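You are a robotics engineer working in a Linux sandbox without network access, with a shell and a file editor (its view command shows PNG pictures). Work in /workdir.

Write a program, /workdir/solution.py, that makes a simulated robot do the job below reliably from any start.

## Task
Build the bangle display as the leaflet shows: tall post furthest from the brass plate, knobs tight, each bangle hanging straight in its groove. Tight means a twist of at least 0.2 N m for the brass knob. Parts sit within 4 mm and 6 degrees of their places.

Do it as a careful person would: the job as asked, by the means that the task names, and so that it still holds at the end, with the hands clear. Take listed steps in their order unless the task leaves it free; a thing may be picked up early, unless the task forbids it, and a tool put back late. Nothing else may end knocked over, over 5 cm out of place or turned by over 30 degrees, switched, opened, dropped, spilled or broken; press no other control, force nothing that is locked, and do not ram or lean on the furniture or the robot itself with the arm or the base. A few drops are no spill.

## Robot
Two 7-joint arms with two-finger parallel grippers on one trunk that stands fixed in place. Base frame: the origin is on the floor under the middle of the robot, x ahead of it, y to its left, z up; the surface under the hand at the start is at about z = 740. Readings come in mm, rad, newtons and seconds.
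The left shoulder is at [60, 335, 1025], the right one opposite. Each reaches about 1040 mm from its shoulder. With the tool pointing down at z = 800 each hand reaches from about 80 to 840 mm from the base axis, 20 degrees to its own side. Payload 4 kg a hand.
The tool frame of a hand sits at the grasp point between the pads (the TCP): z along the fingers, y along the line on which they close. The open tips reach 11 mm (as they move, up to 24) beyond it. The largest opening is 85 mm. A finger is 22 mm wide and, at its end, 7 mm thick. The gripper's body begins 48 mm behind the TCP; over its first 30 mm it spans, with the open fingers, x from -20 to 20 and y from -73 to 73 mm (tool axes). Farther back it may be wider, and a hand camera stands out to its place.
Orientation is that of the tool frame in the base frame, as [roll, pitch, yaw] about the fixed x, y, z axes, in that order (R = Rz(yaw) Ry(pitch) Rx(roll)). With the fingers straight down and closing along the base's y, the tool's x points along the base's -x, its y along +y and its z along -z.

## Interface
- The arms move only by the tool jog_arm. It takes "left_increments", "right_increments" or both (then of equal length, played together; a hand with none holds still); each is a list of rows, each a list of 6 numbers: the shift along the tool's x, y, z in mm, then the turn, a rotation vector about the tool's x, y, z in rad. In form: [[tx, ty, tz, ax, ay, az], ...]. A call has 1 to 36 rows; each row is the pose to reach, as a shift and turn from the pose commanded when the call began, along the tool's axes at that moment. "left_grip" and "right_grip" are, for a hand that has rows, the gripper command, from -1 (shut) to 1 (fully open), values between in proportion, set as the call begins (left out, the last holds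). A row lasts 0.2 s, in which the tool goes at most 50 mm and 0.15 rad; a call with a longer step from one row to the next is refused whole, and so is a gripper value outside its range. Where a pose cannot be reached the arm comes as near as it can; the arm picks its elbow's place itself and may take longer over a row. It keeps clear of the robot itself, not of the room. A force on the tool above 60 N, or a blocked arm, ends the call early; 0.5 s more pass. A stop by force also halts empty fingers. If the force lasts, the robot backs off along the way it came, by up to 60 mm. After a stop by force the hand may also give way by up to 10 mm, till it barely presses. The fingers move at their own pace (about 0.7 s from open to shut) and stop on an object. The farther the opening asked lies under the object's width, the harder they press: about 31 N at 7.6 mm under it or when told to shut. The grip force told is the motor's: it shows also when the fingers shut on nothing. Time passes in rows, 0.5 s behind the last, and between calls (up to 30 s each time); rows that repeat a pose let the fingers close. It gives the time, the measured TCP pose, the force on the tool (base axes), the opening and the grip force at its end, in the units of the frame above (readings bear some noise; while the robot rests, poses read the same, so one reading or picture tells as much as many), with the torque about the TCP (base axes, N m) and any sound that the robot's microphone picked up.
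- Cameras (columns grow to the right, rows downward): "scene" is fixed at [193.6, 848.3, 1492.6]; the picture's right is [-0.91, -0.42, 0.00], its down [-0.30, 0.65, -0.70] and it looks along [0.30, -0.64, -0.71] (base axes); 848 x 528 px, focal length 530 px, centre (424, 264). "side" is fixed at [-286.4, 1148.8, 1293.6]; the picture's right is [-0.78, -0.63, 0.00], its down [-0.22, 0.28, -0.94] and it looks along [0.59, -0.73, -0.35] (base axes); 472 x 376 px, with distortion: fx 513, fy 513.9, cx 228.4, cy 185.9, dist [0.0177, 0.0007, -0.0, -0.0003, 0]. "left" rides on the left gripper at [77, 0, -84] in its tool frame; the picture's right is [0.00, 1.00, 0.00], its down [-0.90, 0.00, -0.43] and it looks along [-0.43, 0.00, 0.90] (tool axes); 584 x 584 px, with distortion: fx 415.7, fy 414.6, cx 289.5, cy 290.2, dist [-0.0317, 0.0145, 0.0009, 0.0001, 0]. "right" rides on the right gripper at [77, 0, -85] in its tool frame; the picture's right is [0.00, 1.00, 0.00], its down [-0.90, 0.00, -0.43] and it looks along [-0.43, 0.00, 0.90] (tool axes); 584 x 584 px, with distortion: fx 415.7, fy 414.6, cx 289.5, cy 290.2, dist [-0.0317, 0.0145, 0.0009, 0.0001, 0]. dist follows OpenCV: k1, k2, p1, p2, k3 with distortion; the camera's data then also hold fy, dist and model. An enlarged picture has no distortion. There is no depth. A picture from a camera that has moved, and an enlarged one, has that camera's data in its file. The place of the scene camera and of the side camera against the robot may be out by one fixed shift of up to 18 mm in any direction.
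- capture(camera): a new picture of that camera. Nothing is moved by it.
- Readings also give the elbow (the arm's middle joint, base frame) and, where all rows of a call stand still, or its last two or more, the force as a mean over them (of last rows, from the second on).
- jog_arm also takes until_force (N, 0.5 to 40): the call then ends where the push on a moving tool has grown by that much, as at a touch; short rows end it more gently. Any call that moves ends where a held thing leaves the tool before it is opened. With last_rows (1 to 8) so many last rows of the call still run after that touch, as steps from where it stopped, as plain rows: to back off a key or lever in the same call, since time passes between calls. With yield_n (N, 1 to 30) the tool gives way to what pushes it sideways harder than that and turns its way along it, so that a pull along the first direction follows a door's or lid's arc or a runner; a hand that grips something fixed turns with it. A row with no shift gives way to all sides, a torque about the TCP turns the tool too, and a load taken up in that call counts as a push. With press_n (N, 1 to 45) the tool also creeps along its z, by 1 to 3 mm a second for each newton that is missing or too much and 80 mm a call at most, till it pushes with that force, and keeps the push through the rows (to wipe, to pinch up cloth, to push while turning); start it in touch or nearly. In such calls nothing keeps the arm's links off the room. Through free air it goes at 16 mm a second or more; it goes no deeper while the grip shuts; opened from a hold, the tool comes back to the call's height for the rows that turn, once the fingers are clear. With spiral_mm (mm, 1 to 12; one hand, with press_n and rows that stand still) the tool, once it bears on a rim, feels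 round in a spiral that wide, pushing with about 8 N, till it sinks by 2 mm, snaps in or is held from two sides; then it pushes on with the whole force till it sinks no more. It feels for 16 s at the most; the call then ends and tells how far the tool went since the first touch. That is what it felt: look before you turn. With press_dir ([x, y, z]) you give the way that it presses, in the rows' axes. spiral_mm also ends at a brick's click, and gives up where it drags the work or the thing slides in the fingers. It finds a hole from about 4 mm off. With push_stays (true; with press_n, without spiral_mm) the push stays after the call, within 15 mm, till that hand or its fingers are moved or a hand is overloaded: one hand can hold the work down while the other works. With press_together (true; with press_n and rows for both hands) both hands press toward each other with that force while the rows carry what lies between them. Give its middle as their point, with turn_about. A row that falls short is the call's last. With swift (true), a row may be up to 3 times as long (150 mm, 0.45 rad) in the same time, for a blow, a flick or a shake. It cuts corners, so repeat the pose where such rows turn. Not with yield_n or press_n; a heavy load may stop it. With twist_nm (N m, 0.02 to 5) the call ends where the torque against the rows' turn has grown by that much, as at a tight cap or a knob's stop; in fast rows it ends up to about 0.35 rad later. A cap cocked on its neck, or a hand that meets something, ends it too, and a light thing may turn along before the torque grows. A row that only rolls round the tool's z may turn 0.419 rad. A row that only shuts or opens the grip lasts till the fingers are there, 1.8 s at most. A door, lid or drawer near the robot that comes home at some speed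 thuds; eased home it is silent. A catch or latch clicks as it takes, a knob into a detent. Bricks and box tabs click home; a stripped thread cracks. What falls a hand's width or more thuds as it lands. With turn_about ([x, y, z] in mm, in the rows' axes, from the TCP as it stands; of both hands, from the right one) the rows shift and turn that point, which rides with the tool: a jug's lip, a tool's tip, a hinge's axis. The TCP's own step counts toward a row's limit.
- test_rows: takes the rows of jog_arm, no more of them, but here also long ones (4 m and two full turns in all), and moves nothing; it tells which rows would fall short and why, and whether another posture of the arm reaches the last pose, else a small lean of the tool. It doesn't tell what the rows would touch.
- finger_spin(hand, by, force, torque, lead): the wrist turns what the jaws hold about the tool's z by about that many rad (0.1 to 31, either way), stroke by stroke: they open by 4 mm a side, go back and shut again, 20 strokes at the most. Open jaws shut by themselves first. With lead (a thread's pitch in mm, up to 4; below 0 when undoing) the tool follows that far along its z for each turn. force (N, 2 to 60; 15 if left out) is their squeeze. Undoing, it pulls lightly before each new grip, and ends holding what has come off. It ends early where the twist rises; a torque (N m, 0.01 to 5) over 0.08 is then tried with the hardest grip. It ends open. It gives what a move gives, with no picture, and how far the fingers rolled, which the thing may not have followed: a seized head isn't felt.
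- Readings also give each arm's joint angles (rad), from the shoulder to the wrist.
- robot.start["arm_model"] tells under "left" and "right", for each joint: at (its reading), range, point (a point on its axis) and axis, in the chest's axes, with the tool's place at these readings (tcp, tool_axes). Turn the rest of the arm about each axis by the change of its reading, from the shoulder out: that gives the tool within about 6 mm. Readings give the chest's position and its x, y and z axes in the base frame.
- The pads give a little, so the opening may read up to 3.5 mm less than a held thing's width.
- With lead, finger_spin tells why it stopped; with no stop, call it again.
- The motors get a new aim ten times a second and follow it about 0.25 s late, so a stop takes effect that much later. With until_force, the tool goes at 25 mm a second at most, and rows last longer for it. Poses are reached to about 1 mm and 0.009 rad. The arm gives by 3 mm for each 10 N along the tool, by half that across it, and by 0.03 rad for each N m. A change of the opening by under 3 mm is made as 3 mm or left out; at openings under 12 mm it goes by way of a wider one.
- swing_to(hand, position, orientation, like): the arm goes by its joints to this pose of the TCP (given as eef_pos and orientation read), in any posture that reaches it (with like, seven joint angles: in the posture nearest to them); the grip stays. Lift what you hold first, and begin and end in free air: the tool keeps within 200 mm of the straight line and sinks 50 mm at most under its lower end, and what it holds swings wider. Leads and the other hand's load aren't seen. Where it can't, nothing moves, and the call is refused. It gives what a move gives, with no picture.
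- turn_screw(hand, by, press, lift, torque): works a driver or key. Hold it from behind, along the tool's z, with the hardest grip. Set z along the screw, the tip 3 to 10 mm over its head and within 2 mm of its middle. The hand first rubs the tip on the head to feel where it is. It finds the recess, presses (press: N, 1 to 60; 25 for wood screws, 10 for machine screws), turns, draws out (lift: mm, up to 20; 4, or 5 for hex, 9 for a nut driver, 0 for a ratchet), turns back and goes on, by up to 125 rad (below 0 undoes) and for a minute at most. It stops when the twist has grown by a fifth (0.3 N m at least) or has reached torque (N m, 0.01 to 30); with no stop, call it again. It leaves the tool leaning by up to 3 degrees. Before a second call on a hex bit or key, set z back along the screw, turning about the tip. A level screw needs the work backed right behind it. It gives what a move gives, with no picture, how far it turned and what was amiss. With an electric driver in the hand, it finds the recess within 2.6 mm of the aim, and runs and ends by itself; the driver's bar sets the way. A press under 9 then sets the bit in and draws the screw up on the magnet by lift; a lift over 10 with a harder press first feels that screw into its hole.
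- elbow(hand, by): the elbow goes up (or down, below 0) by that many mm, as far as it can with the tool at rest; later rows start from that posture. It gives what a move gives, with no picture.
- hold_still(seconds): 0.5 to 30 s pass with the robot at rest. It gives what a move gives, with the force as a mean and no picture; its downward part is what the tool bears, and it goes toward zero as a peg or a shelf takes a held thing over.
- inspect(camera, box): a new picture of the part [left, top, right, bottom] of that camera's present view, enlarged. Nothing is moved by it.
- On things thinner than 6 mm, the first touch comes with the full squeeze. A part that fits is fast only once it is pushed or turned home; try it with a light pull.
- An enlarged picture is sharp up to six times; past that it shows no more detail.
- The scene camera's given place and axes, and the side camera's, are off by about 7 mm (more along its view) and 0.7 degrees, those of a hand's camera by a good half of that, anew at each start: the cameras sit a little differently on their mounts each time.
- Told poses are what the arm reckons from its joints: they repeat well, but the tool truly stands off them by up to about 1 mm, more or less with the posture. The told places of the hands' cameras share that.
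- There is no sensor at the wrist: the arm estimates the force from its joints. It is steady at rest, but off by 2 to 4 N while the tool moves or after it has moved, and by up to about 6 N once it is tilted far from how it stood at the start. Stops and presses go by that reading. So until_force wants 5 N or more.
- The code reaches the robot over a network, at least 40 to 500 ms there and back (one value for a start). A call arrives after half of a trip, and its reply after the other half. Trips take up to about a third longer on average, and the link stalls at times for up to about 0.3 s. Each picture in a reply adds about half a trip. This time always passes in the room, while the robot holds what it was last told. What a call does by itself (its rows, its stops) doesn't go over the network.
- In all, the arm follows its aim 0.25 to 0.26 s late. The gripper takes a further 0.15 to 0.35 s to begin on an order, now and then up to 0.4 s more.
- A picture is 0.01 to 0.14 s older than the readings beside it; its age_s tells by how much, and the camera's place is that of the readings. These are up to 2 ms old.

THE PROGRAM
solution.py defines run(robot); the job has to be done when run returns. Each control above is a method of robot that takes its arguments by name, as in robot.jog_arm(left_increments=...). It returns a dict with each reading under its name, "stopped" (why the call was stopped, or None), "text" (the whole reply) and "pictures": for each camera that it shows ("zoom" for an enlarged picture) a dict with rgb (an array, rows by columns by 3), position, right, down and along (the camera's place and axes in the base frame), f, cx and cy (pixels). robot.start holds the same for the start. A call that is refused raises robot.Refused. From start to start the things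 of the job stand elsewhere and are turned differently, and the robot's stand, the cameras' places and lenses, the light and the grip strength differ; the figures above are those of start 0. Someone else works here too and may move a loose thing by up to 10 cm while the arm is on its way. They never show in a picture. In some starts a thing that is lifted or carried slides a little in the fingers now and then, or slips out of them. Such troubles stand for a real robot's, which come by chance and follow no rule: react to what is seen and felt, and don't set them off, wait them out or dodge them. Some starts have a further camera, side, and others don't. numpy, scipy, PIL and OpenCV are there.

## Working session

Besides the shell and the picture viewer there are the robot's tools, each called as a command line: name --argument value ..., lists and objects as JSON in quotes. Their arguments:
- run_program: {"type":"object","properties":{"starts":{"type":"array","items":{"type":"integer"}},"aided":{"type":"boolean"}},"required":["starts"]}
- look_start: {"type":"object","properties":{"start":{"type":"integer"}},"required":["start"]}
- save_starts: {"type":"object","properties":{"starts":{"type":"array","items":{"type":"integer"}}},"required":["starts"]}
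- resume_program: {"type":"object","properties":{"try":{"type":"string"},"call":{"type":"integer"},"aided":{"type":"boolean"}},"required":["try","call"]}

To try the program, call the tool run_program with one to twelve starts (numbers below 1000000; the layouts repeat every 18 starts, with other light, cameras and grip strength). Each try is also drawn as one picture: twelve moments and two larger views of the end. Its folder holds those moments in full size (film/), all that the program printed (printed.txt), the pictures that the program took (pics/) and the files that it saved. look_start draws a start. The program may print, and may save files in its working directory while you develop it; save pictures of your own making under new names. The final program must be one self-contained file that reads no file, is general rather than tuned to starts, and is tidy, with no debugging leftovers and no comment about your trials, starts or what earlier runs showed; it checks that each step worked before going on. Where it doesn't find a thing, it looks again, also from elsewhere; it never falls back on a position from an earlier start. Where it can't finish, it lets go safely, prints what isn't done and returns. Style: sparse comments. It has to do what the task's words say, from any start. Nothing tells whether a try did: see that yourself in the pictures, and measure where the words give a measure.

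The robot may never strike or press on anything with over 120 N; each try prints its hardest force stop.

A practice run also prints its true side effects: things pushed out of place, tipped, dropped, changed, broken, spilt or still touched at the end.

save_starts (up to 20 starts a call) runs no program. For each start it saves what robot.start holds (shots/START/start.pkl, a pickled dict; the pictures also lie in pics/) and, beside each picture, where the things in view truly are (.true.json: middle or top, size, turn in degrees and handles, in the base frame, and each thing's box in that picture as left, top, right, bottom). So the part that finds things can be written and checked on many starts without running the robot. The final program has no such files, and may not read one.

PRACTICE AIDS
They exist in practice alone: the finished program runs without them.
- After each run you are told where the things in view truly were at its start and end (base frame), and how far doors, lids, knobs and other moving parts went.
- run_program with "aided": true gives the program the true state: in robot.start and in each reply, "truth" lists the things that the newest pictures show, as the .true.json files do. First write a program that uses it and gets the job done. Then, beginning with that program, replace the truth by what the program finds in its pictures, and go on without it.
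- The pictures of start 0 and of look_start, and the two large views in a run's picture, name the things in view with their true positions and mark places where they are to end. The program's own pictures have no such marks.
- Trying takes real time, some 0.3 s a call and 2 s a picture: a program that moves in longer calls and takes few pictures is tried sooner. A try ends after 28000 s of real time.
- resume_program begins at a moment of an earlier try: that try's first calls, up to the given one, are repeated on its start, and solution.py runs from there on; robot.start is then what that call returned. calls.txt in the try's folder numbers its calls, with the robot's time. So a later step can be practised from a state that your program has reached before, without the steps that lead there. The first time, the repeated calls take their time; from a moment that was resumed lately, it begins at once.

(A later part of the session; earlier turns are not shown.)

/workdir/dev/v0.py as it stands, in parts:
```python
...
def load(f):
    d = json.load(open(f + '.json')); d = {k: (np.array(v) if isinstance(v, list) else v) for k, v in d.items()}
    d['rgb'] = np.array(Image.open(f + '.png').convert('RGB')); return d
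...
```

```bash
cd /workdir; ls; ls dev; ls runs; ls runs/009_start3 runs/009_start3/pics; cat solution.py
```

```text
dev
pics
runs
shots
solution.py
start0
cal0.py
fix0.npy
kin.py
meas.py
mont.py
v0.py
x0.py
x1.py
x2.py
002_start5
003_start0
004_start0
005_start0
006_start0
007_start0
008_start0
009_start1
009_start11
009_start13
009_start14
009_start3
009_start4
009_start5
009_start6
009_start7
009_start8
runs/009_start3:
calls.txt
film
film.png
pics
printed.txt
solution.py

runs/009_start3/pics:
000_left.json
000_left.png
000_right.json
000_right.png
000_scene.json
000_scene.png
000_side.json
000_side.png
005_left.json
005_left.png
008_left.json
008_left.png
011_left.json
011_left.png
014_left.json
014_left.png
016_left.json
016_left.png
019_left.json
019_left.png
021_left.json
021_left.png
025_left.json
025_left.png
import numpy as np, cv2
from scipy.spatial.transform import Rotation as Rot
def Rz(a): return Rot.from_euler('z', a).as_matrix()
def Ry(a): return Rot.from_euler('y', a).as_matrix()
def Rx(a): return Rot.from_euler('x', a).as_matrix()
DOWN = np.diag([-1., 1, -1])
D = np.radians
class X:
    def __init__(s, robot):
        s.robot = robot; s.r = robot.start
    def pose(s, h):
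        return np.array(s.r[h+'_eef_pos']), Rot.from_euler('xyz', s.r[h+'_orientation']).as_matrix()
    def go(s, h, p, R=None, step=45, grip=None, hold=1, **kw):
        p0, R0 = s.pose(h)
        if R is None: R = R0
        d = R0.T @ (np.array(p, float) - p0); w = Rot.from_matrix(R0.T @ R).as_rotvec()
        n = int(max(1, np.ceil(np.linalg.norm(d)/step), np.ceil(np.linalg.norm(w)/0.14)))
        rows = [[float(x) for x in np.r_[d, w]*min(1, (i+1)/n)] for i in range(n+hold)]
        a = {h+'_increments': rows}
        if grip is not None: a[h+'_grip'] = grip
        s.r = s.robot.jog_arm(**a, **kw)
        p1, R1 = s.pose(h)
        print('go', h, np.round(p,1), 'err', np.round(p1-p, 1), np.round(Rot.from_matrix(R.T@R1).as_rotvec(), 3), s.r['stopped'], s.r[h+'_joint angles'], s.r[h+'_contact_force'], s.r[h+'_opening'])
        return s.r
    def cap(s, c):
        r = s.robot.capture(camera=c)
        return r['pictures'][c]
    def zoom(s, c, P, half):
        pic = s.robot.capture(camera=c)['pictures'][c] if c in ('left', 'right') else s.robot.start['pictures'][c]
        q = np.array(P) - pic['position']
        u = pic['cx'] + pic['f']*q@pic['right']/(q@pic['along']); v = pic['cy'] + pic['f']*q@pic['down']/(q@pic['along'])
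        return s.robot.inspect(camera=c, box=[int(u-half), int(v-half), int(u+half), int(v+half)])
    def look(s, h, target, dist, yaw=0, pitch=0):
        # pitch: angle of camera axis from straight down
        R = Rz(yaw) @ Ry(-(pitch - D(25.45))) @ DOWN
        al = R @ np.array([-0.4297, 0, 0.9029])
        p = np.array(target) - al*dist - R @ np.array([77, 0, -84.])
        s.go(h, p, R, hold=2)
        return s.cap(h)
from scipy.optimize import least_squares
class Kin:
    def __init__(s, start, h):
        m = start['arm_model'][h]
        s.at = np.array(m['at']); s.rng = np.array(m['range']); s.pt = np.array(m['point']) + start['chest position']
        s.ax = np.array(m['axis']); s.ax /= np.linalg.norm(s.ax, axis=1)[:, None]
        s.tcp = np.array(m['tcp']) + start['chest position']; s.R = np.array(m['tool_axes']).T
    def fk(s, q):
        R = np.eye(3); t = np.zeros(3); P = []; A = []
        for i in range(7):
            P.append(R @ s.pt[i] + t); A.append(R @ s.ax[i])
            Q = cv2.Rodrigues(s.ax[i]*(q[i]-s.at[i]))[0]
            t = t + R @ (s.pt[i] - Q @ s.pt[i]); R = R @ Q
        return R @ s.tcp + t, R @ s.R, np.array(P), np.array(A)
    def ik(s, p, R, q0):
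        def f(q):
            p1, R1, P, A = s.fk(q)
            return np.r_[p1-p, 300*cv2.Rodrigues(R1@R.T)[0].ravel(), 0.3*q[2], 0.01*(q-q0)]
        best = None
        for j7 in (q0[6], 0., 2., -2.):
            b = np.arctan2(p[1]-s.pt[1][1], p[0]-s.pt[1][0])
            g = np.array([-b if s.pt[1][1] > 0 else b, 0.4, 0, 1.4, 0, 1.3, j7])
            o = least_squares(f, np.clip(g, s.rng[:,0]+.1, s.rng[:,1]-.1), bounds=(s.rng[:,0]+.05, s.rng[:,1]-.05))
            if best is None or o.cost < best.cost: best = o
            if o.cost < .3: break
        return best.x, np.linalg.norm(best.fun[:6])
def swing(s, h, p, R):
    k = Kin(s.robot.start, h)
    q, e = k.ik(np.array(p, float), R, np.array(s.r[h+'_joint angles']))
    t0 = s.r['clock']
    try:
        s.r = s.robot.swing_to(hand=h, position=[float(v) for v in p], orientation=[float(v) for v in Rot.from_matrix(R).as_euler('xyz')], like=[float(v) for v in q])
    except s.robot.Refused as ex:
        print('refused', ex, q.round(2), e); return
    p1, R1 = s.pose(h)
    print('swing', h, np.round(p,1), 'err', np.round(p1-p, 1), np.round(Rot.from_matrix(R.T@R1).as_rotvec(), 3), s.r['stopped'], q.round(2), round(e,1), s.r[h+'_joint angles'], 'dt', round(s.r['clock']-t0, 1))
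X.swing = swing
def lookpose(target, dist, yaw, pitch):
    R = Rz(yaw) @ Ry(-(pitch - D(25.45))) @ DOWN
    al = R @ np.array([-0.4297, 0, 0.9029])
    return np.array(target) - al*dist - R @ np.array([77, 0, -84.]), R
def park(x):
    k = Kin(x.robot.start, 'right')
    q0 = np.array(x.r['right_joint angles'])
    q = np.array([0, -0.6, 0, 1.2, 0, 1.5, q0[6]])
    p, R, P, A = k.fk(q)
    print([k.fk(q0+(q-q0)*t)[2][3].round() for t in np.linspace(0,1,5)], p)
    x.r = x.robot.swing_to(hand='right', position=[float(v) for v in p], orientation=[float(v) for v in Rot.from_matrix(R).as_euler('xyz')], like=[float(v) for v in q])
    print(x.r['text'])
def G(o): return o/42.5-1
def rel(s, h, d, n=1, hold=0, w=(0,0,0), grip=None, **kw):
    p0, R0 = s.pose(h); t0 = s.r['clock']
    rows = [[float(v) for v in np.r_[R0.T@np.array(d, float), R0.T@np.array(w, float)]*min(1, (i+1)/n)] for i in range(n+hold)]
    a = {h+'_increments': rows}
    if grip is not None: a[h+'_grip'] = grip
    s.r = s.robot.jog_arm(**a, **kw)
    s.show(h, f'rel {d} {kw} dt {s.r["clock"]-t0:.1f}')
def show(s, h, t):
    known = ('stopped','text','pictures','clock')
    ex = {k: v for k, v in s.r.items() if k not in known and not k.startswith(('left_','right_','chest','left joints'))}
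    print(t, '->', s.r[h+'_eef_pos'], s.r[h+'_orientation'], 'F', s.r[h+'_contact_force'], 'T', s.r[h+'_ft_torque'], 'o', s.r[h+'_opening'], s.r[h+'_gripper_force'], s.r['stopped'], ex)
X.rel = rel; X.show = show
def run(robot):
    import json
    x = X(robot); L = 'left'
    T = robot.start['truth']
    T = T if isinstance(T, list) else T['things']
    def find(n): return [np.array(t['centre']) for t in T if n in t['name']]
    pl = find('plinth')[0]; pl[2] = 770
    park(x)
    p = x.pose(L)[0]
    x.go(L, [p[0], p[1], 1130])
    x.swing(L, [430, 60, 1200], DOWN); x.cap(L)
    x.swing(L, *lookpose(pl, 370, D(20), D(5))); x.cap(L)
    x.swing(L, *lookpose(pl, 400, D(100), D(25))); x.cap(L)
    x.swing(L, *lookpose(pl, 370, D(190), D(10))); x.cap(L)
    b = np.mean(find('bangle'), 0)
    x.swing(L, *lookpose(b+[-15,0,0], 330, D(180), D(-5))); x.cap(L)
    x.swing(L, [470, 380, 1200], Rz(D(90))@DOWN); x.cap(L)
    tp = find('tall post')[0]
    x.go(L, [tp[0], tp[1], 1040], grip=G(40)); x.cap(L)
    sp = find('short post')[0]
    x.go(L, [sp[0], sp[1], 1040]); x.go(L, [sp[0], sp[1], 950]); x.cap(L)
```

```bash
cd /workdir/dev; for f in x0.py x1.py x2.py v0.py cal0.py mont.py; do echo "=== $f"; cat $f; done
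```

```text
=== x0.py
import numpy as np, cv2
from scipy.spatial.transform import Rotation as Rot
def Rz(a): return Rot.from_euler('z', a).as_matrix()
def Ry(a): return Rot.from_euler('y', a).as_matrix()
def Rx(a): return Rot.from_euler('x', a).as_matrix()
DOWN = np.diag([-1., 1, -1])
D = np.radians
class X:
    def __init__(s, robot):
        s.robot = robot; s.r = robot.start
    def pose(s, h):
        return np.array(s.r[h+'_eef_pos']), Rot.from_euler('xyz', s.r[h+'_orientation']).as_matrix()
    def go(s, h, p, R=None, step=45, grip=None, hold=1, **kw):
        p0, R0 = s.pose(h)
        if R is None: R = R0
        d = R0.T @ (np.array(p, float) - p0); w = Rot.from_matrix(R0.T @ R).as_rotvec()
        n = int(max(1, np.ceil(np.linalg.norm(d)/step), np.ceil(np.linalg.norm(w)/0.14)))
        rows = [[float(x) for x in np.r_[d, w]*min(1, (i+1)/n)] for i in range(n+hold)]
        a = {h+'_increments': rows}
        if grip is not None: a[h+'_grip'] = grip
        s.r = s.robot.jog_arm(**a, **kw)
        p1, R1 = s.pose(h)
        print('go', h, np.round(p,1), 'err', np.round(p1-p, 1), np.round(Rot.from_matrix(R.T@R1).as_rotvec(), 3), s.r['stopped'], s.r[h+'_joint angles'], s.r[h+'_contact_force'], s.r[h+'_opening'])
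        return s.r
    def cap(s, c):
        r = s.robot.capture(camera=c)
        return r['pictures'][c]
    def zoom(s, c, P, half):
        pic = s.robot.capture(camera=c)['pictures'][c] if c in ('left', 'right') else s.robot.start['pictures'][c]
        q = np.array(P) - pic['position']
        u = pic['cx'] + pic['f']*q@pic['right']/(q@pic['along']); v = pic['cy'] + pic['f']*q@pic['down']/(q@pic['along'])
        return s.robot.inspect(camera=c, box=[int(u-half), int(v-half), int(u+half), int(v+half)])
    def look(s, h, target, dist, yaw=0, pitch=0):
        # pitch: angle of camera axis from straight down
        R = Rz(yaw) @ Ry(-(pitch - D(25.45))) @ DOWN
        al = R @ np.array([-0.4297, 0, 0.9029])
        p = np.array(target) - al*dist - R @ np.array([77, 0, -84.])
        s.go(h, p, R, hold=2)
        return s.cap(h)
=== x1.py
from scipy.optimize import least_squares
class Kin:
    def __init__(s, start, h):
        m = start['arm_model'][h]
        s.at = np.array(m['at']); s.rng = np.array(m['range']); s.pt = np.array(m['point']) + start['chest position']
        s.ax = np.array(m['axis']); s.ax /= np.linalg.norm(s.ax, axis=1)[:, None]
        s.tcp = np.array(m['tcp']) + start['chest position']; s.R = np.array(m['tool_axes']).T
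    def fk(s, q):
        R = np.eye(3); t = np.zeros(3); P = []; A = []
        for i in range(7):
            P.append(R @ s.pt[i] + t); A.append(R @ s.ax[i])
            Q = cv2.Rodrigues(s.ax[i]*(q[i]-s.at[i]))[0]
            t = t + R @ (s.pt[i] - Q @ s.pt[i]); R = R @ Q
        return R @ s.tcp + t, R @ s.R, np.array(P), np.array(A)
    def ik(s, p, R, q0):
        def f(q):
            p1, R1, P, A = s.fk(q)
            return np.r_[p1-p, 300*cv2.Rodrigues(R1@R.T)[0].ravel(), 0.3*q[2], 0.01*(q-q0)]
        best = None
        for j7 in (q0[6], 0., 2., -2.):
            b = np.arctan2(p[1]-s.pt[1][1], p[0]-s.pt[1][0])
            g = np.array([-b if s.pt[1][1] > 0 else b, 0.4, 0, 1.4, 0, 1.3, j7])
            o = least_squares(f, np.clip(g, s.rng[:,0]+.1, s.rng[:,1]-.1), bounds=(s.rng[:,0]+.05, s.rng[:,1]-.05))
            if best is None or o.cost < best.cost: best = o
            if o.cost < .3: break
        return best.x, np.linalg.norm(best.fun[:6])
def swing(s, h, p, R):
    k = Kin(s.robot.start, h)
    q, e = k.ik(np.array(p, float), R, np.array(s.r[h+'_joint angles']))
    t0 = s.r['clock']
    try:
        s.r = s.robot.swing_to(hand=h, position=[float(v) for v in p], orientation=[float(v) for v in Rot.from_matrix(R).as_euler('xyz')], like=[float(v) for v in q])
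    except s.robot.Refused as ex:
        print('refused', ex, q.round(2), e); return
    p1, R1 = s.pose(h)
    print('swing', h, np.round(p,1), 'err', np.round(p1-p, 1), np.round(Rot.from_matrix(R.T@R1).as_rotvec(), 3), s.r['stopped'], q.round(2), round(e,1), s.r[h+'_joint angles'], 'dt', round(s.r['clock']-t0, 1))
X.swing = swing
def lookpose(target, dist, yaw, pitch):
    R = Rz(yaw) @ Ry(-(pitch - D(25.45))) @ DOWN
    al = R @ np.array([-0.4297, 0, 0.9029])
    return np.array(target) - al*dist - R @ np.array([77, 0, -84.]), R
def park(x):
    k = Kin(x.robot.start, 'right')
    q0 = np.array(x.r['right_joint angles'])
    q = np.array([0, -0.6, 0, 1.2, 0, 1.5, q0[6]])
    p, R, P, A = k.fk(q)
    print([k.fk(q0+(q-q0)*t)[2][3].round() for t in np.linspace(0,1,5)], p)
    x.r = x.robot.swing_to(hand='right', position=[float(v) for v in p], orientation=[float(v) for v in Rot.from_matrix(R).as_euler('xyz')], like=[float(v) for v in q])
    print(x.r['text'])
=== x2.py
def G(o): return o/42.5-1
def rel(s, h, d, n=1, hold=0, w=(0,0,0), grip=None, **kw):
    p0, R0 = s.pose(h); t0 = s.r['clock']
    rows = [[float(v) for v in np.r_[R0.T@np.array(d, float), R0.T@np.array(w, float)]*min(1, (i+1)/n)] for i in range(n+hold)]
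    a = {h+'_increments': rows}
    if grip is not None: a[h+'_grip'] = grip
    s.r = s.robot.jog_arm(**a, **kw)
    s.show(h, f'rel {d} {kw} dt {s.r["clock"]-t0:.1f}')
def show(s, h, t):
    known = ('stopped','text','pictures','clock')
    ex = {k: v for k, v in s.r.items() if k not in known and not k.startswith(('left_','right_','chest','left joints'))}
    print(t, '->', s.r[h+'_eef_pos'], s.r[h+'_orientation'], 'F', s.r[h+'_contact_force'], 'T', s.r[h+'_ft_torque'], 'o', s.r[h+'_opening'], s.r[h+'_gripper_force'], s.r['stopped'], ex)
X.rel = rel; X.show = show
=== v0.py
import numpy as np, cv2, json
from PIL import Image
from scipy.optimize import least_squares
from scipy.ndimage import map_coordinates, gaussian_filter1d
np.set_printoptions(precision=2, suppress=True, linewidth=170)
def rot(v): return cv2.Rodrigues(np.asarray(v, float))[0]
def load(f):
    d = json.load(open(f + '.json')); d = {k: (np.array(v) if isinstance(v, list) else v) for k, v in d.items()}
    d['rgb'] = np.array(Image.open(f + '.png').convert('RGB')); return d
class View:
    def __init__(s, pic, fix=np.zeros(6)):
        s.rgb = pic['rgb']; s.img = s.rgb.astype(np.float32)
        s.c0 = np.array(pic['position'], float)
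        u, _, vt = np.linalg.svd(np.c_[pic['right'], pic['down'], pic['along']]); s.R0 = u @ vt
        s.f = np.array([pic['f'], pic.get('fy', pic['f'])]); s.mid = np.array([pic['cx'], pic['cy']])
        s.dist = np.array(pic.get('dist', np.zeros(5)), float); s.set(fix)
    def set(s, fix):
        s.c = s.c0 + s.R0 @ fix[:3]; s.R = s.R0 @ rot(fix[3:6]/300)
    def project(s, P):
        q = (np.asarray(P, float) - s.c) @ s.R
        x, y = q[..., 0]/q[..., 2], q[..., 1]/q[..., 2]
        k1, k2, p1, p2, k3 = s.dist; r = x*x + y*y; g = 1 + r*(k1 + r*(k2 + r*k3))
        return np.stack([x*g + 2*p1*x*y + p2*(r+2*x*x), y*g + p1*(r+2*y*y) + 2*p2*x*y], -1)*s.f + s.mid
    def ray(s, uv):
        K = np.array([[s.f[0], 0, s.mid[0]], [0, s.f[1], s.mid[1]], [0, 0, 1]])
        n = cv2.undistortPoints(np.array(uv, float).reshape(-1, 1, 2), K, s.dist).reshape(-1, 2)
        return np.c_[n, np.ones(len(n))] @ s.R.T
    def hit(s, uv, p0, n=(0, 0, 1.)):
        d = s.ray(uv); n = np.array(n, float)
        return s.c + d*(((np.array(p0)-s.c) @ n)/(d @ n))[:, None]
def edge(v, P, T, reach):
    a = v.project(P); t = v.project(P + 0.5*T) - a; t /= np.linalg.norm(t, axis=1)[:, None]
    n = np.c_[-t[:, 1], t[:, 0]]
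    k = np.arange(-reach-2, reach+2.01, .5)
    g = a[:, None, None] + k[None, :, None, None]*n[:, None, None] + np.arange(-2, 3)[None, None, :, None]*t[:, None, None]
    pr = cv2.remap(v.img, g[..., 0].reshape(len(a), -1).astype(np.float32), g[..., 1].reshape(len(a), -1).astype(np.float32), cv2.INTER_LINEAR).reshape(len(a), len(k), 5, 3).mean(2)
    d = np.linalg.norm(gaussian_filter1d(pr, 1.5, axis=1, order=1), axis=2)
    i = d[:, 4:-4].argmax(1) + 4; j = np.arange(len(a))
    l, m, r = d[j, i-1], d[j, i], d[j, i+1]
    off = k[i] + .5*np.clip(.5*(l-r)/(l-2*m+r-1e-9), -1, 1)
    h, w = v.rgb.shape[:2]
    ok = (m > 2) & (a[:, 0] > 5) & (a[:, 1] > 5) & (a[:, 0] < w-5) & (a[:, 1] < h-5)
    return a + off[:, None]*n, n, ok
def rect(cx, cy, a, b, n):
    P = []; T = []
    for (x0, y0), (x1, y1) in (((-a,-b),(a,-b)), ((a,-b),(a,b)), ((a,b),(-a,b)), ((-a,b),(-a,-b))):
        t = np.linspace(.12, .88, n)[:, None]
        P.append(np.array([cx+x0, cy+y0, 0]) + t*np.array([x1-x0, y1-y0, 0])); T.append(np.tile(np.array([x1-x0, y1-y0, 0])/np.hypot(x1-x0, y1-y0), (n, 1)))
    return np.vstack(P), np.vstack(T)
=== cal0.py
from v0 import *
import sys
d='../runs/004_start0/pics/'
V=[View(load(d+f'{i:03d}_left')) for i in (7,12,17,22,27,32,37,42,47)]
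def model(x):
    ps=[rect(0,0,130,x[10],25), rect(0,x[11],x[13],x[13],8), rect(0,-x[12],x[13],x[13],8)]
    R=rot([0,0,x[9]/100])
    return np.vstack([p[0] for p in ps])@R.T+x[6:9], np.vstack([p[1] for p in ps])@R.T
x=np.r_[np.zeros(6),450,183,770,np.radians(-68)*100,80,40,40,10.5,0,0]
for reach in (14,10,6,4,3,2):
    P,T=model(x); M=[]
    for v in V: v.set(x[:6]); M.append(edge(v,P+0,T,reach))
    def res(x,split=False):
        P,T=model(x); o=[]
        for v,(a,n,ok) in zip(V,M):
            v.set(x[:6]); o.append(((v.project(P)+x[14:16]*0-a)*n).sum(1)[ok])
        return o if split else np.concatenate(o)
    x=least_squares(res,x,loss='cauchy',f_scale=reach/4).x
    print(reach,x,[round(float(np.median(abs(r))),2) for r in res(x,True)])
np.save('fix0.npy',x[:6])
# per view plinth pose
for v in V:
    v.set(x[:6]); y=x.copy()
    for reach in (4,2):
        P,T=model(y); a,n,ok=edge(v,P,T,reach)
        def r(z):
            y[6:10]=z; return ((v.project(model(y)[0])-a)*n).sum(1)[ok]
        y[6:10]=least_squares(r,y[6:10].copy(),loss='cauchy',f_scale=.5).x
    print(y[6:10]-x[6:10], np.median(abs(r(y[6:10].copy()))))
=== mont.py
import sys
from PIL import Image, ImageDraw
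import os
def mont(files, out='/tmp/m.png', cols=3, w=584):
    ims=[Image.open(f).convert('RGB') for f in files]
    ims=[i.resize((w,int(i.size[1]*w/i.size[0])),Image.LANCZOS) for i in ims]
    h=max(i.size[1] for i in ims); rows=(len(ims)+cols-1)//cols
    M=Image.new('RGB',(w*min(cols,len(ims)),h*rows))
    for k,i in enumerate(ims):
        ImageDraw.Draw(i).text((3,3),os.path.basename(files[k]),fill=(255,0,255))
        M.paste(i,((k%cols)*w,(k//cols)*h))
    M.save(out)
if __name__=='__main__':
    mont(sys.argv[3:],cols=int(sys.argv[1]),w=int(sys.argv[2]))
```

```bash
cd /workdir/dev; python3 mont.py 4 480 ../runs/009_start3/pics/0{05,08,11,14,16,19,21,25}_left.png; cp /tmp/m.png /tmp/m1.png; python3 mont.py 4 480 $(ls ../runs/009_start11/pics/*_left.png | tail -8); cp /tmp/m.png /tmp/m2.png; cat ../runs/009_start3/pics/005_left.json; python3 -c "
import json
d=json.load(open('../shots/3/pics/000_scene.true.json'))
print(json.dumps(d)[:3000])"
```

```text
{"position": [353.9, 60.5, 1285.2], "right": [-0.0005, 1.0, 0.0], "down": [0.9036, 0.0004, 0.4285], "along": [0.4284, 0.0002, -0.9036], "f": 415.7, "cx": 289.5, "cy": 290.2, "fy": 414.6, "dist": [-0.0317, 0.0145, 0.0009, 0.0001, 0], "model": "radial", "age_s": 0.021}{"time_s": 0.0, "things": [{"name": "display plinth", "centre": [569.0, 134.0, 755.0], "size": [260.0, 160.0, 31.0], "yaw": -97.0, "tilt": 0, "foot_top_z": [740.0, 771.0], "box": [370, 196, 493, 294]}, {"name": "short post", "centre": [427.0, 351.0, 828.0], "size": [20.0, 20.0, 156.0], "yaw": -84.0, "tilt": 0, "foot_top_z": [750.0, 906.0], "box": [455, 267, 473, 331]}, {"name": "velvet bar", "centre": [469.0, 528.0, 764.0], "size": [260.0, 40.0, 36.0], "yaw": 23.0, "tilt": 0, "foot_top_z": [746.0, 782.0], "box": [313, 381, 483, 416]}, {"name": "green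 chunky bangle", "centre": [472.0, -202.0, 786.0], "size": [10.0, 83.0, 83.0], "yaw": -90.0, "tilt": 1, "foot_top_z": [744.0, 828.0], "box": [505, 151, 535, 173]}, {"name": "green chunky bangle", "centre": [576.0, -234.0, 786.0], "size": [10.0, 83.0, 83.0], "yaw": -90.0, "tilt": 1, "foot_top_z": [744.0, 828.0], "box": [471, 137, 499, 162]}, {"name": "blue chunky bangle", "centre": [576.0, -138.0, 786.0], "size": [10.0, 83.0, 83.0], "yaw": -90.0, "tilt": 1, "foot_top_z": [744.0, 828.0], "box": [458, 154, 488, 179]}, {"name": "blue chunky bangle", "centre": [473.0, -107.0, 786.0], "size": [10.0, 83.0, 83.0], "yaw": -90.0, "tilt": 1, "foot_top_z": [744.0, 828.0], "box": [493, 168, 526, 195]}, {"name": "purple chunky bangle", "centre": [472.0, -266.0, 786.0], "size": [10.0, 83.0, 83.0], "yaw": -90.0, "tilt": 1, "foot_top_z": [744.0, 828.0], "box": [512, 140, 541, 161]}, {"name": "purple chunky bangle", "centre": [576.0, -172.0, 786.0], "size": [10.0, 83.0, 83.0], "yaw": -90.0, "tilt": 1, "foot_top_z": [744.0, 828.0], "box": [463, 148, 492, 173]}, {"name": "tall post", "centre": [577.0, 366.0, 873.0], "size": [20.0, 20.0, 246.0], "yaw": -84.0, "tilt": 0, "foot_top_z": [750.0, 996.0], "box": [369, 204, 390, 312]}, {"name": "velvet bar", "centre": [494.0, 433.0, 764.0], "size": [260.0, 40.0, 36.0], "yaw": 6.0, "tilt": 0, "foot_top_z": [746.0, 782.0], "box": [335, 322, 486, 378]}, {"name": "red chunky bangle", "centre": [472.0, -139.0, 786.0], "size": [10.0, 83.0, 83.0], "yaw": -90.0, "tilt": 1, "foot_top_z": [744.0, 828.0], "box": [498, 162, 529, 188]}, {"name": "red chunky bangle", "centre": [576.0, -266.0, 786.0], "size": [10.0, 83.0, 83.0], "yaw": -90.0, "tilt": 1, "foot_top_z": [744.0, 828.0], "box": [475, 132, 503, 156]}, {"name": "orange chunky bangle", "centre": [576.0,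 -204.0, 786.0], "size": [10.0, 83.0, 83.0], "yaw": -90.0, "tilt": 1, "foot_top_z": [744.0, 828.0], "box": [467, 142, 496, 167]}, {"name": "orange chunky bangle", "centre": [472.0, -234.0, 786.0], "size": [10.0, 83.0, 83.0], "yaw": -90.0, "tilt": 1, "foot_top_z": [744.0, 828.0], "box": [509, 145, 538, 167]}, {"name": "yellow chunky bangle", "centre": [577.0, -106.0, 786.0], "size": [10.0, 83.0, 83.0], "yaw": -90.0, "tilt": 1, "foot_top_z": [744.0, 828.0], "box": [453, 160, 484, 185]}]}
```

View /tmp/m1.png

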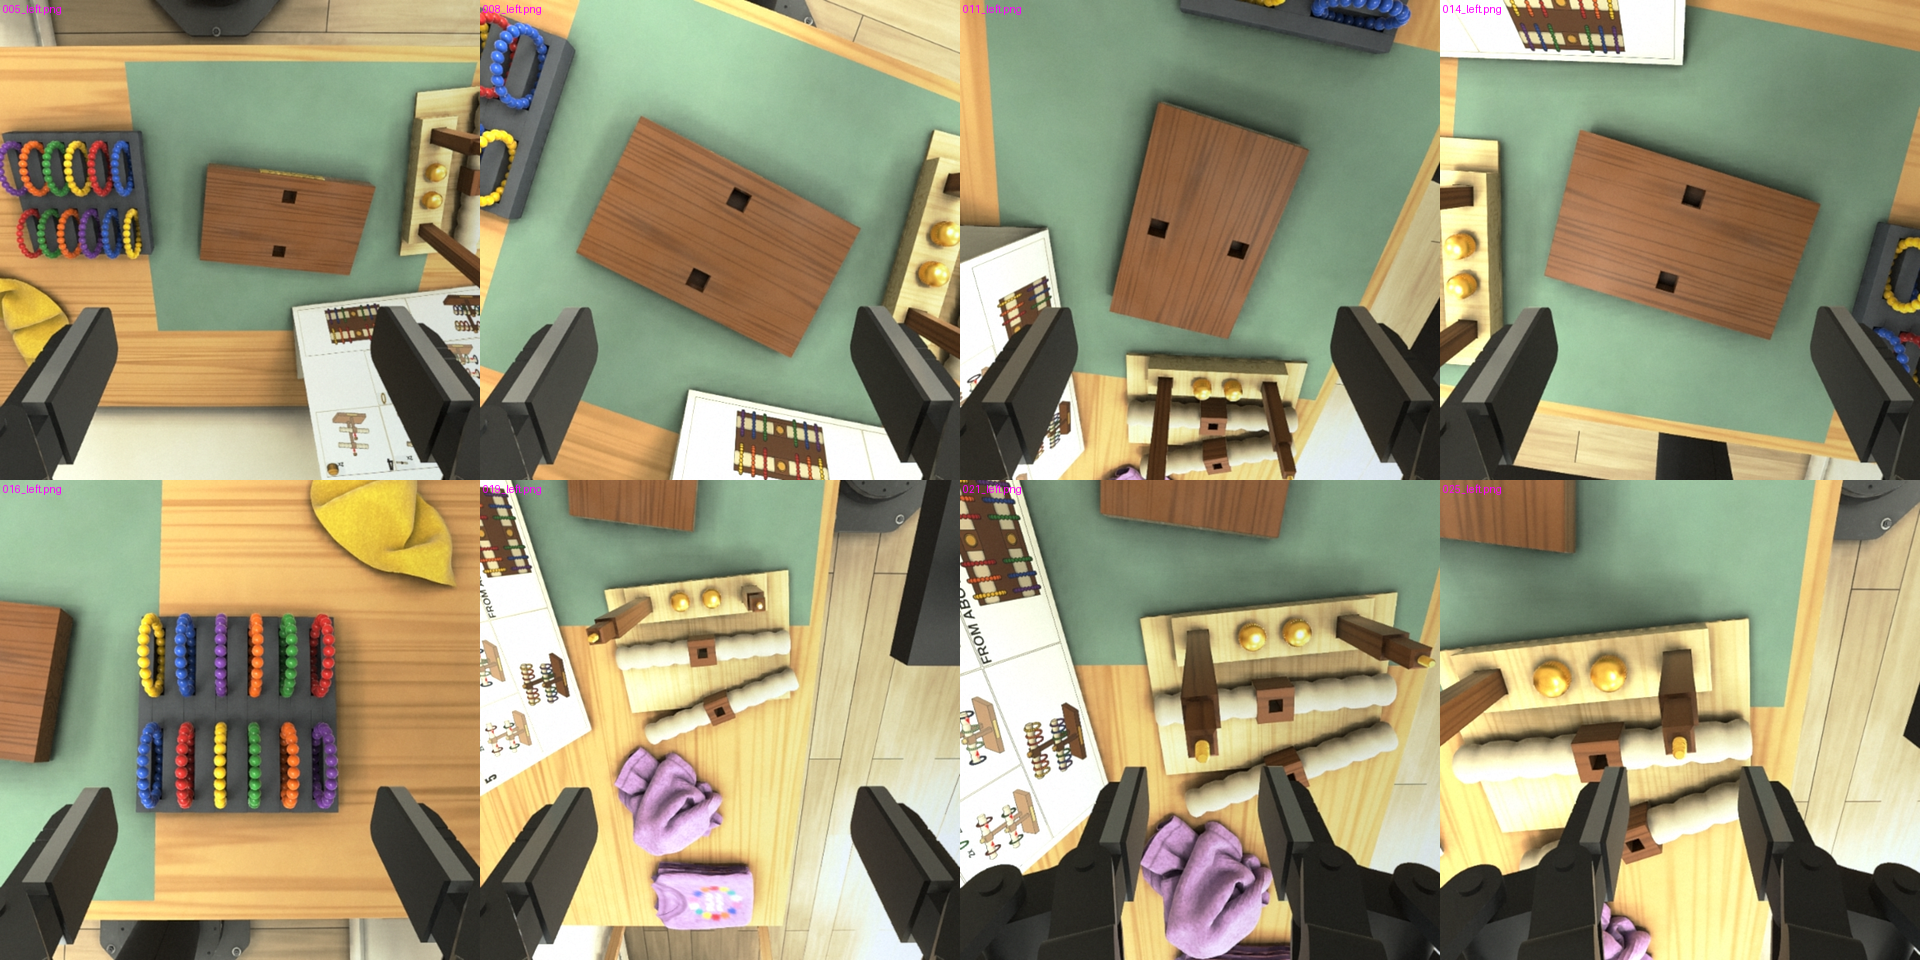

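View /tmp/m2.png

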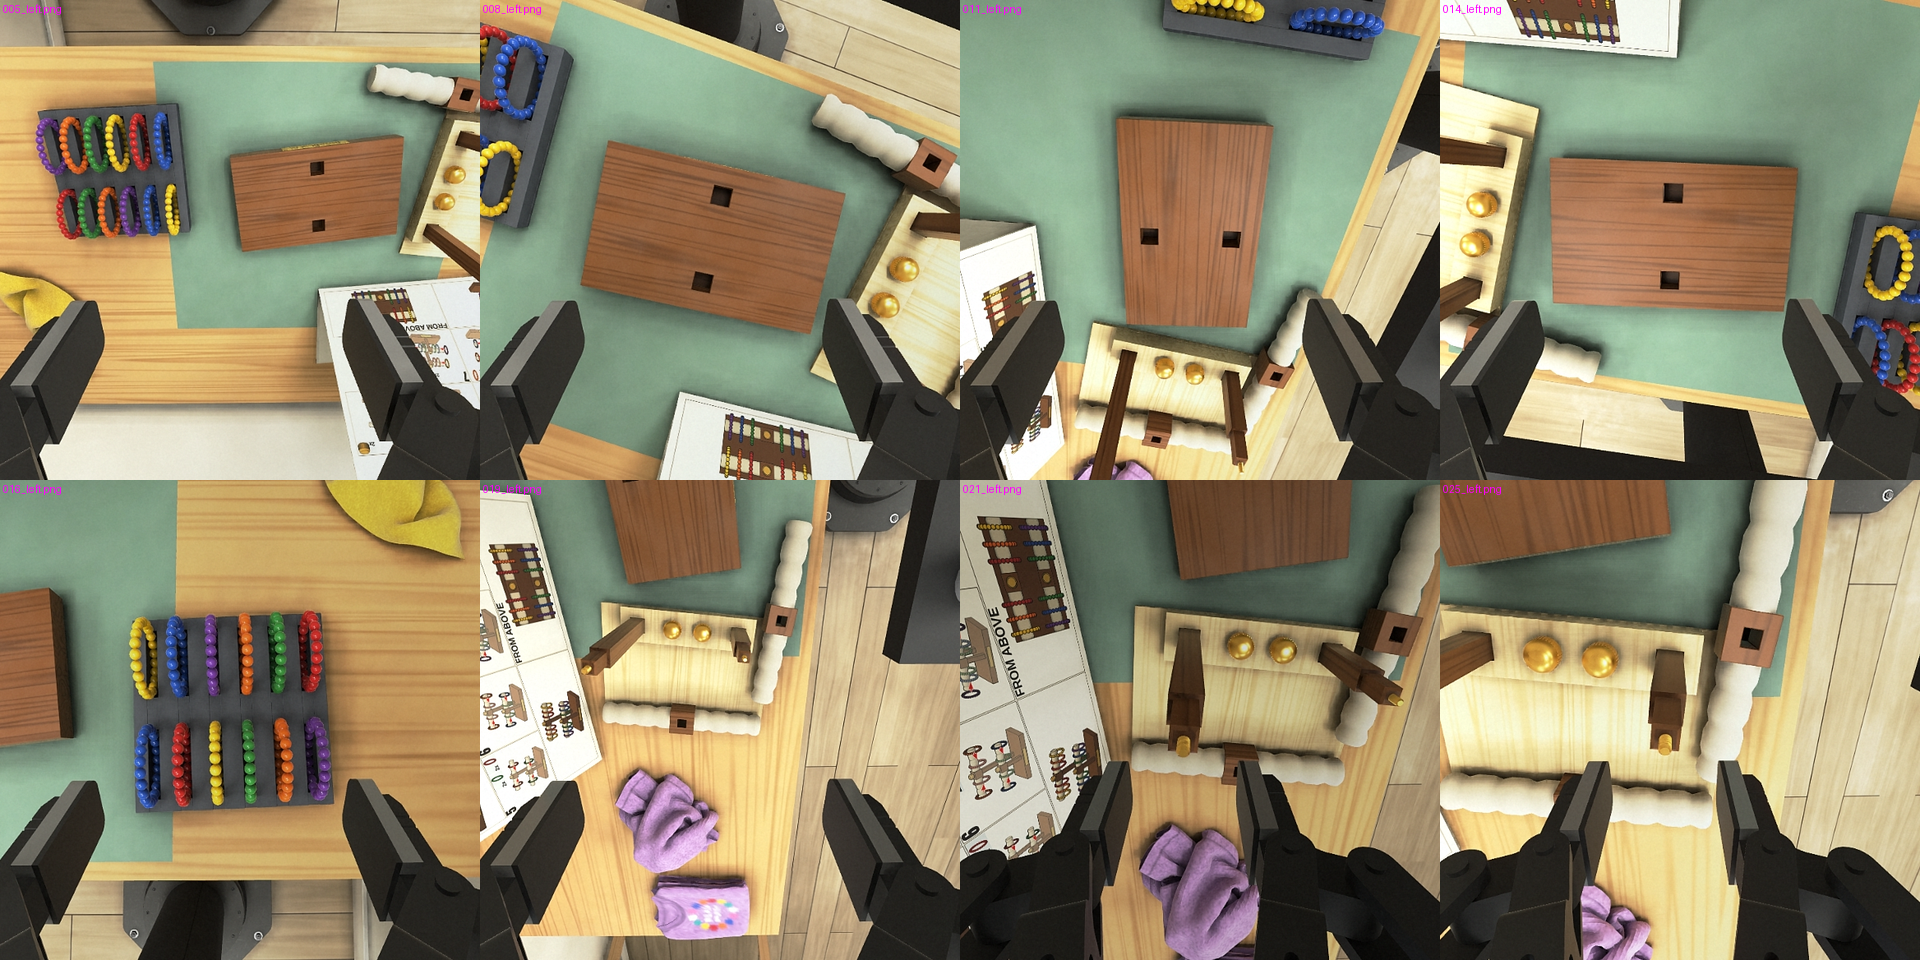

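```bash
cd /workdir/dev; L=""; for s in 1 4 5 6 7 8 13 14; do f=($(ls ../runs/009_start$s/pics/*_left.png | tail -8)); L="$L ${f[0]} ${f[4]} ${f[5]} ${f[7]}"; done; python3 mont.py 8 250 $L; cp /tmp/m.png /tmp/m1.png; for s in 1 4 5 6 7 8 13 14; do ls ../runs/009_start$s/pics/*_left.png | wc -l; done
```

```text
9
9
9
9
9
9
9
9
```

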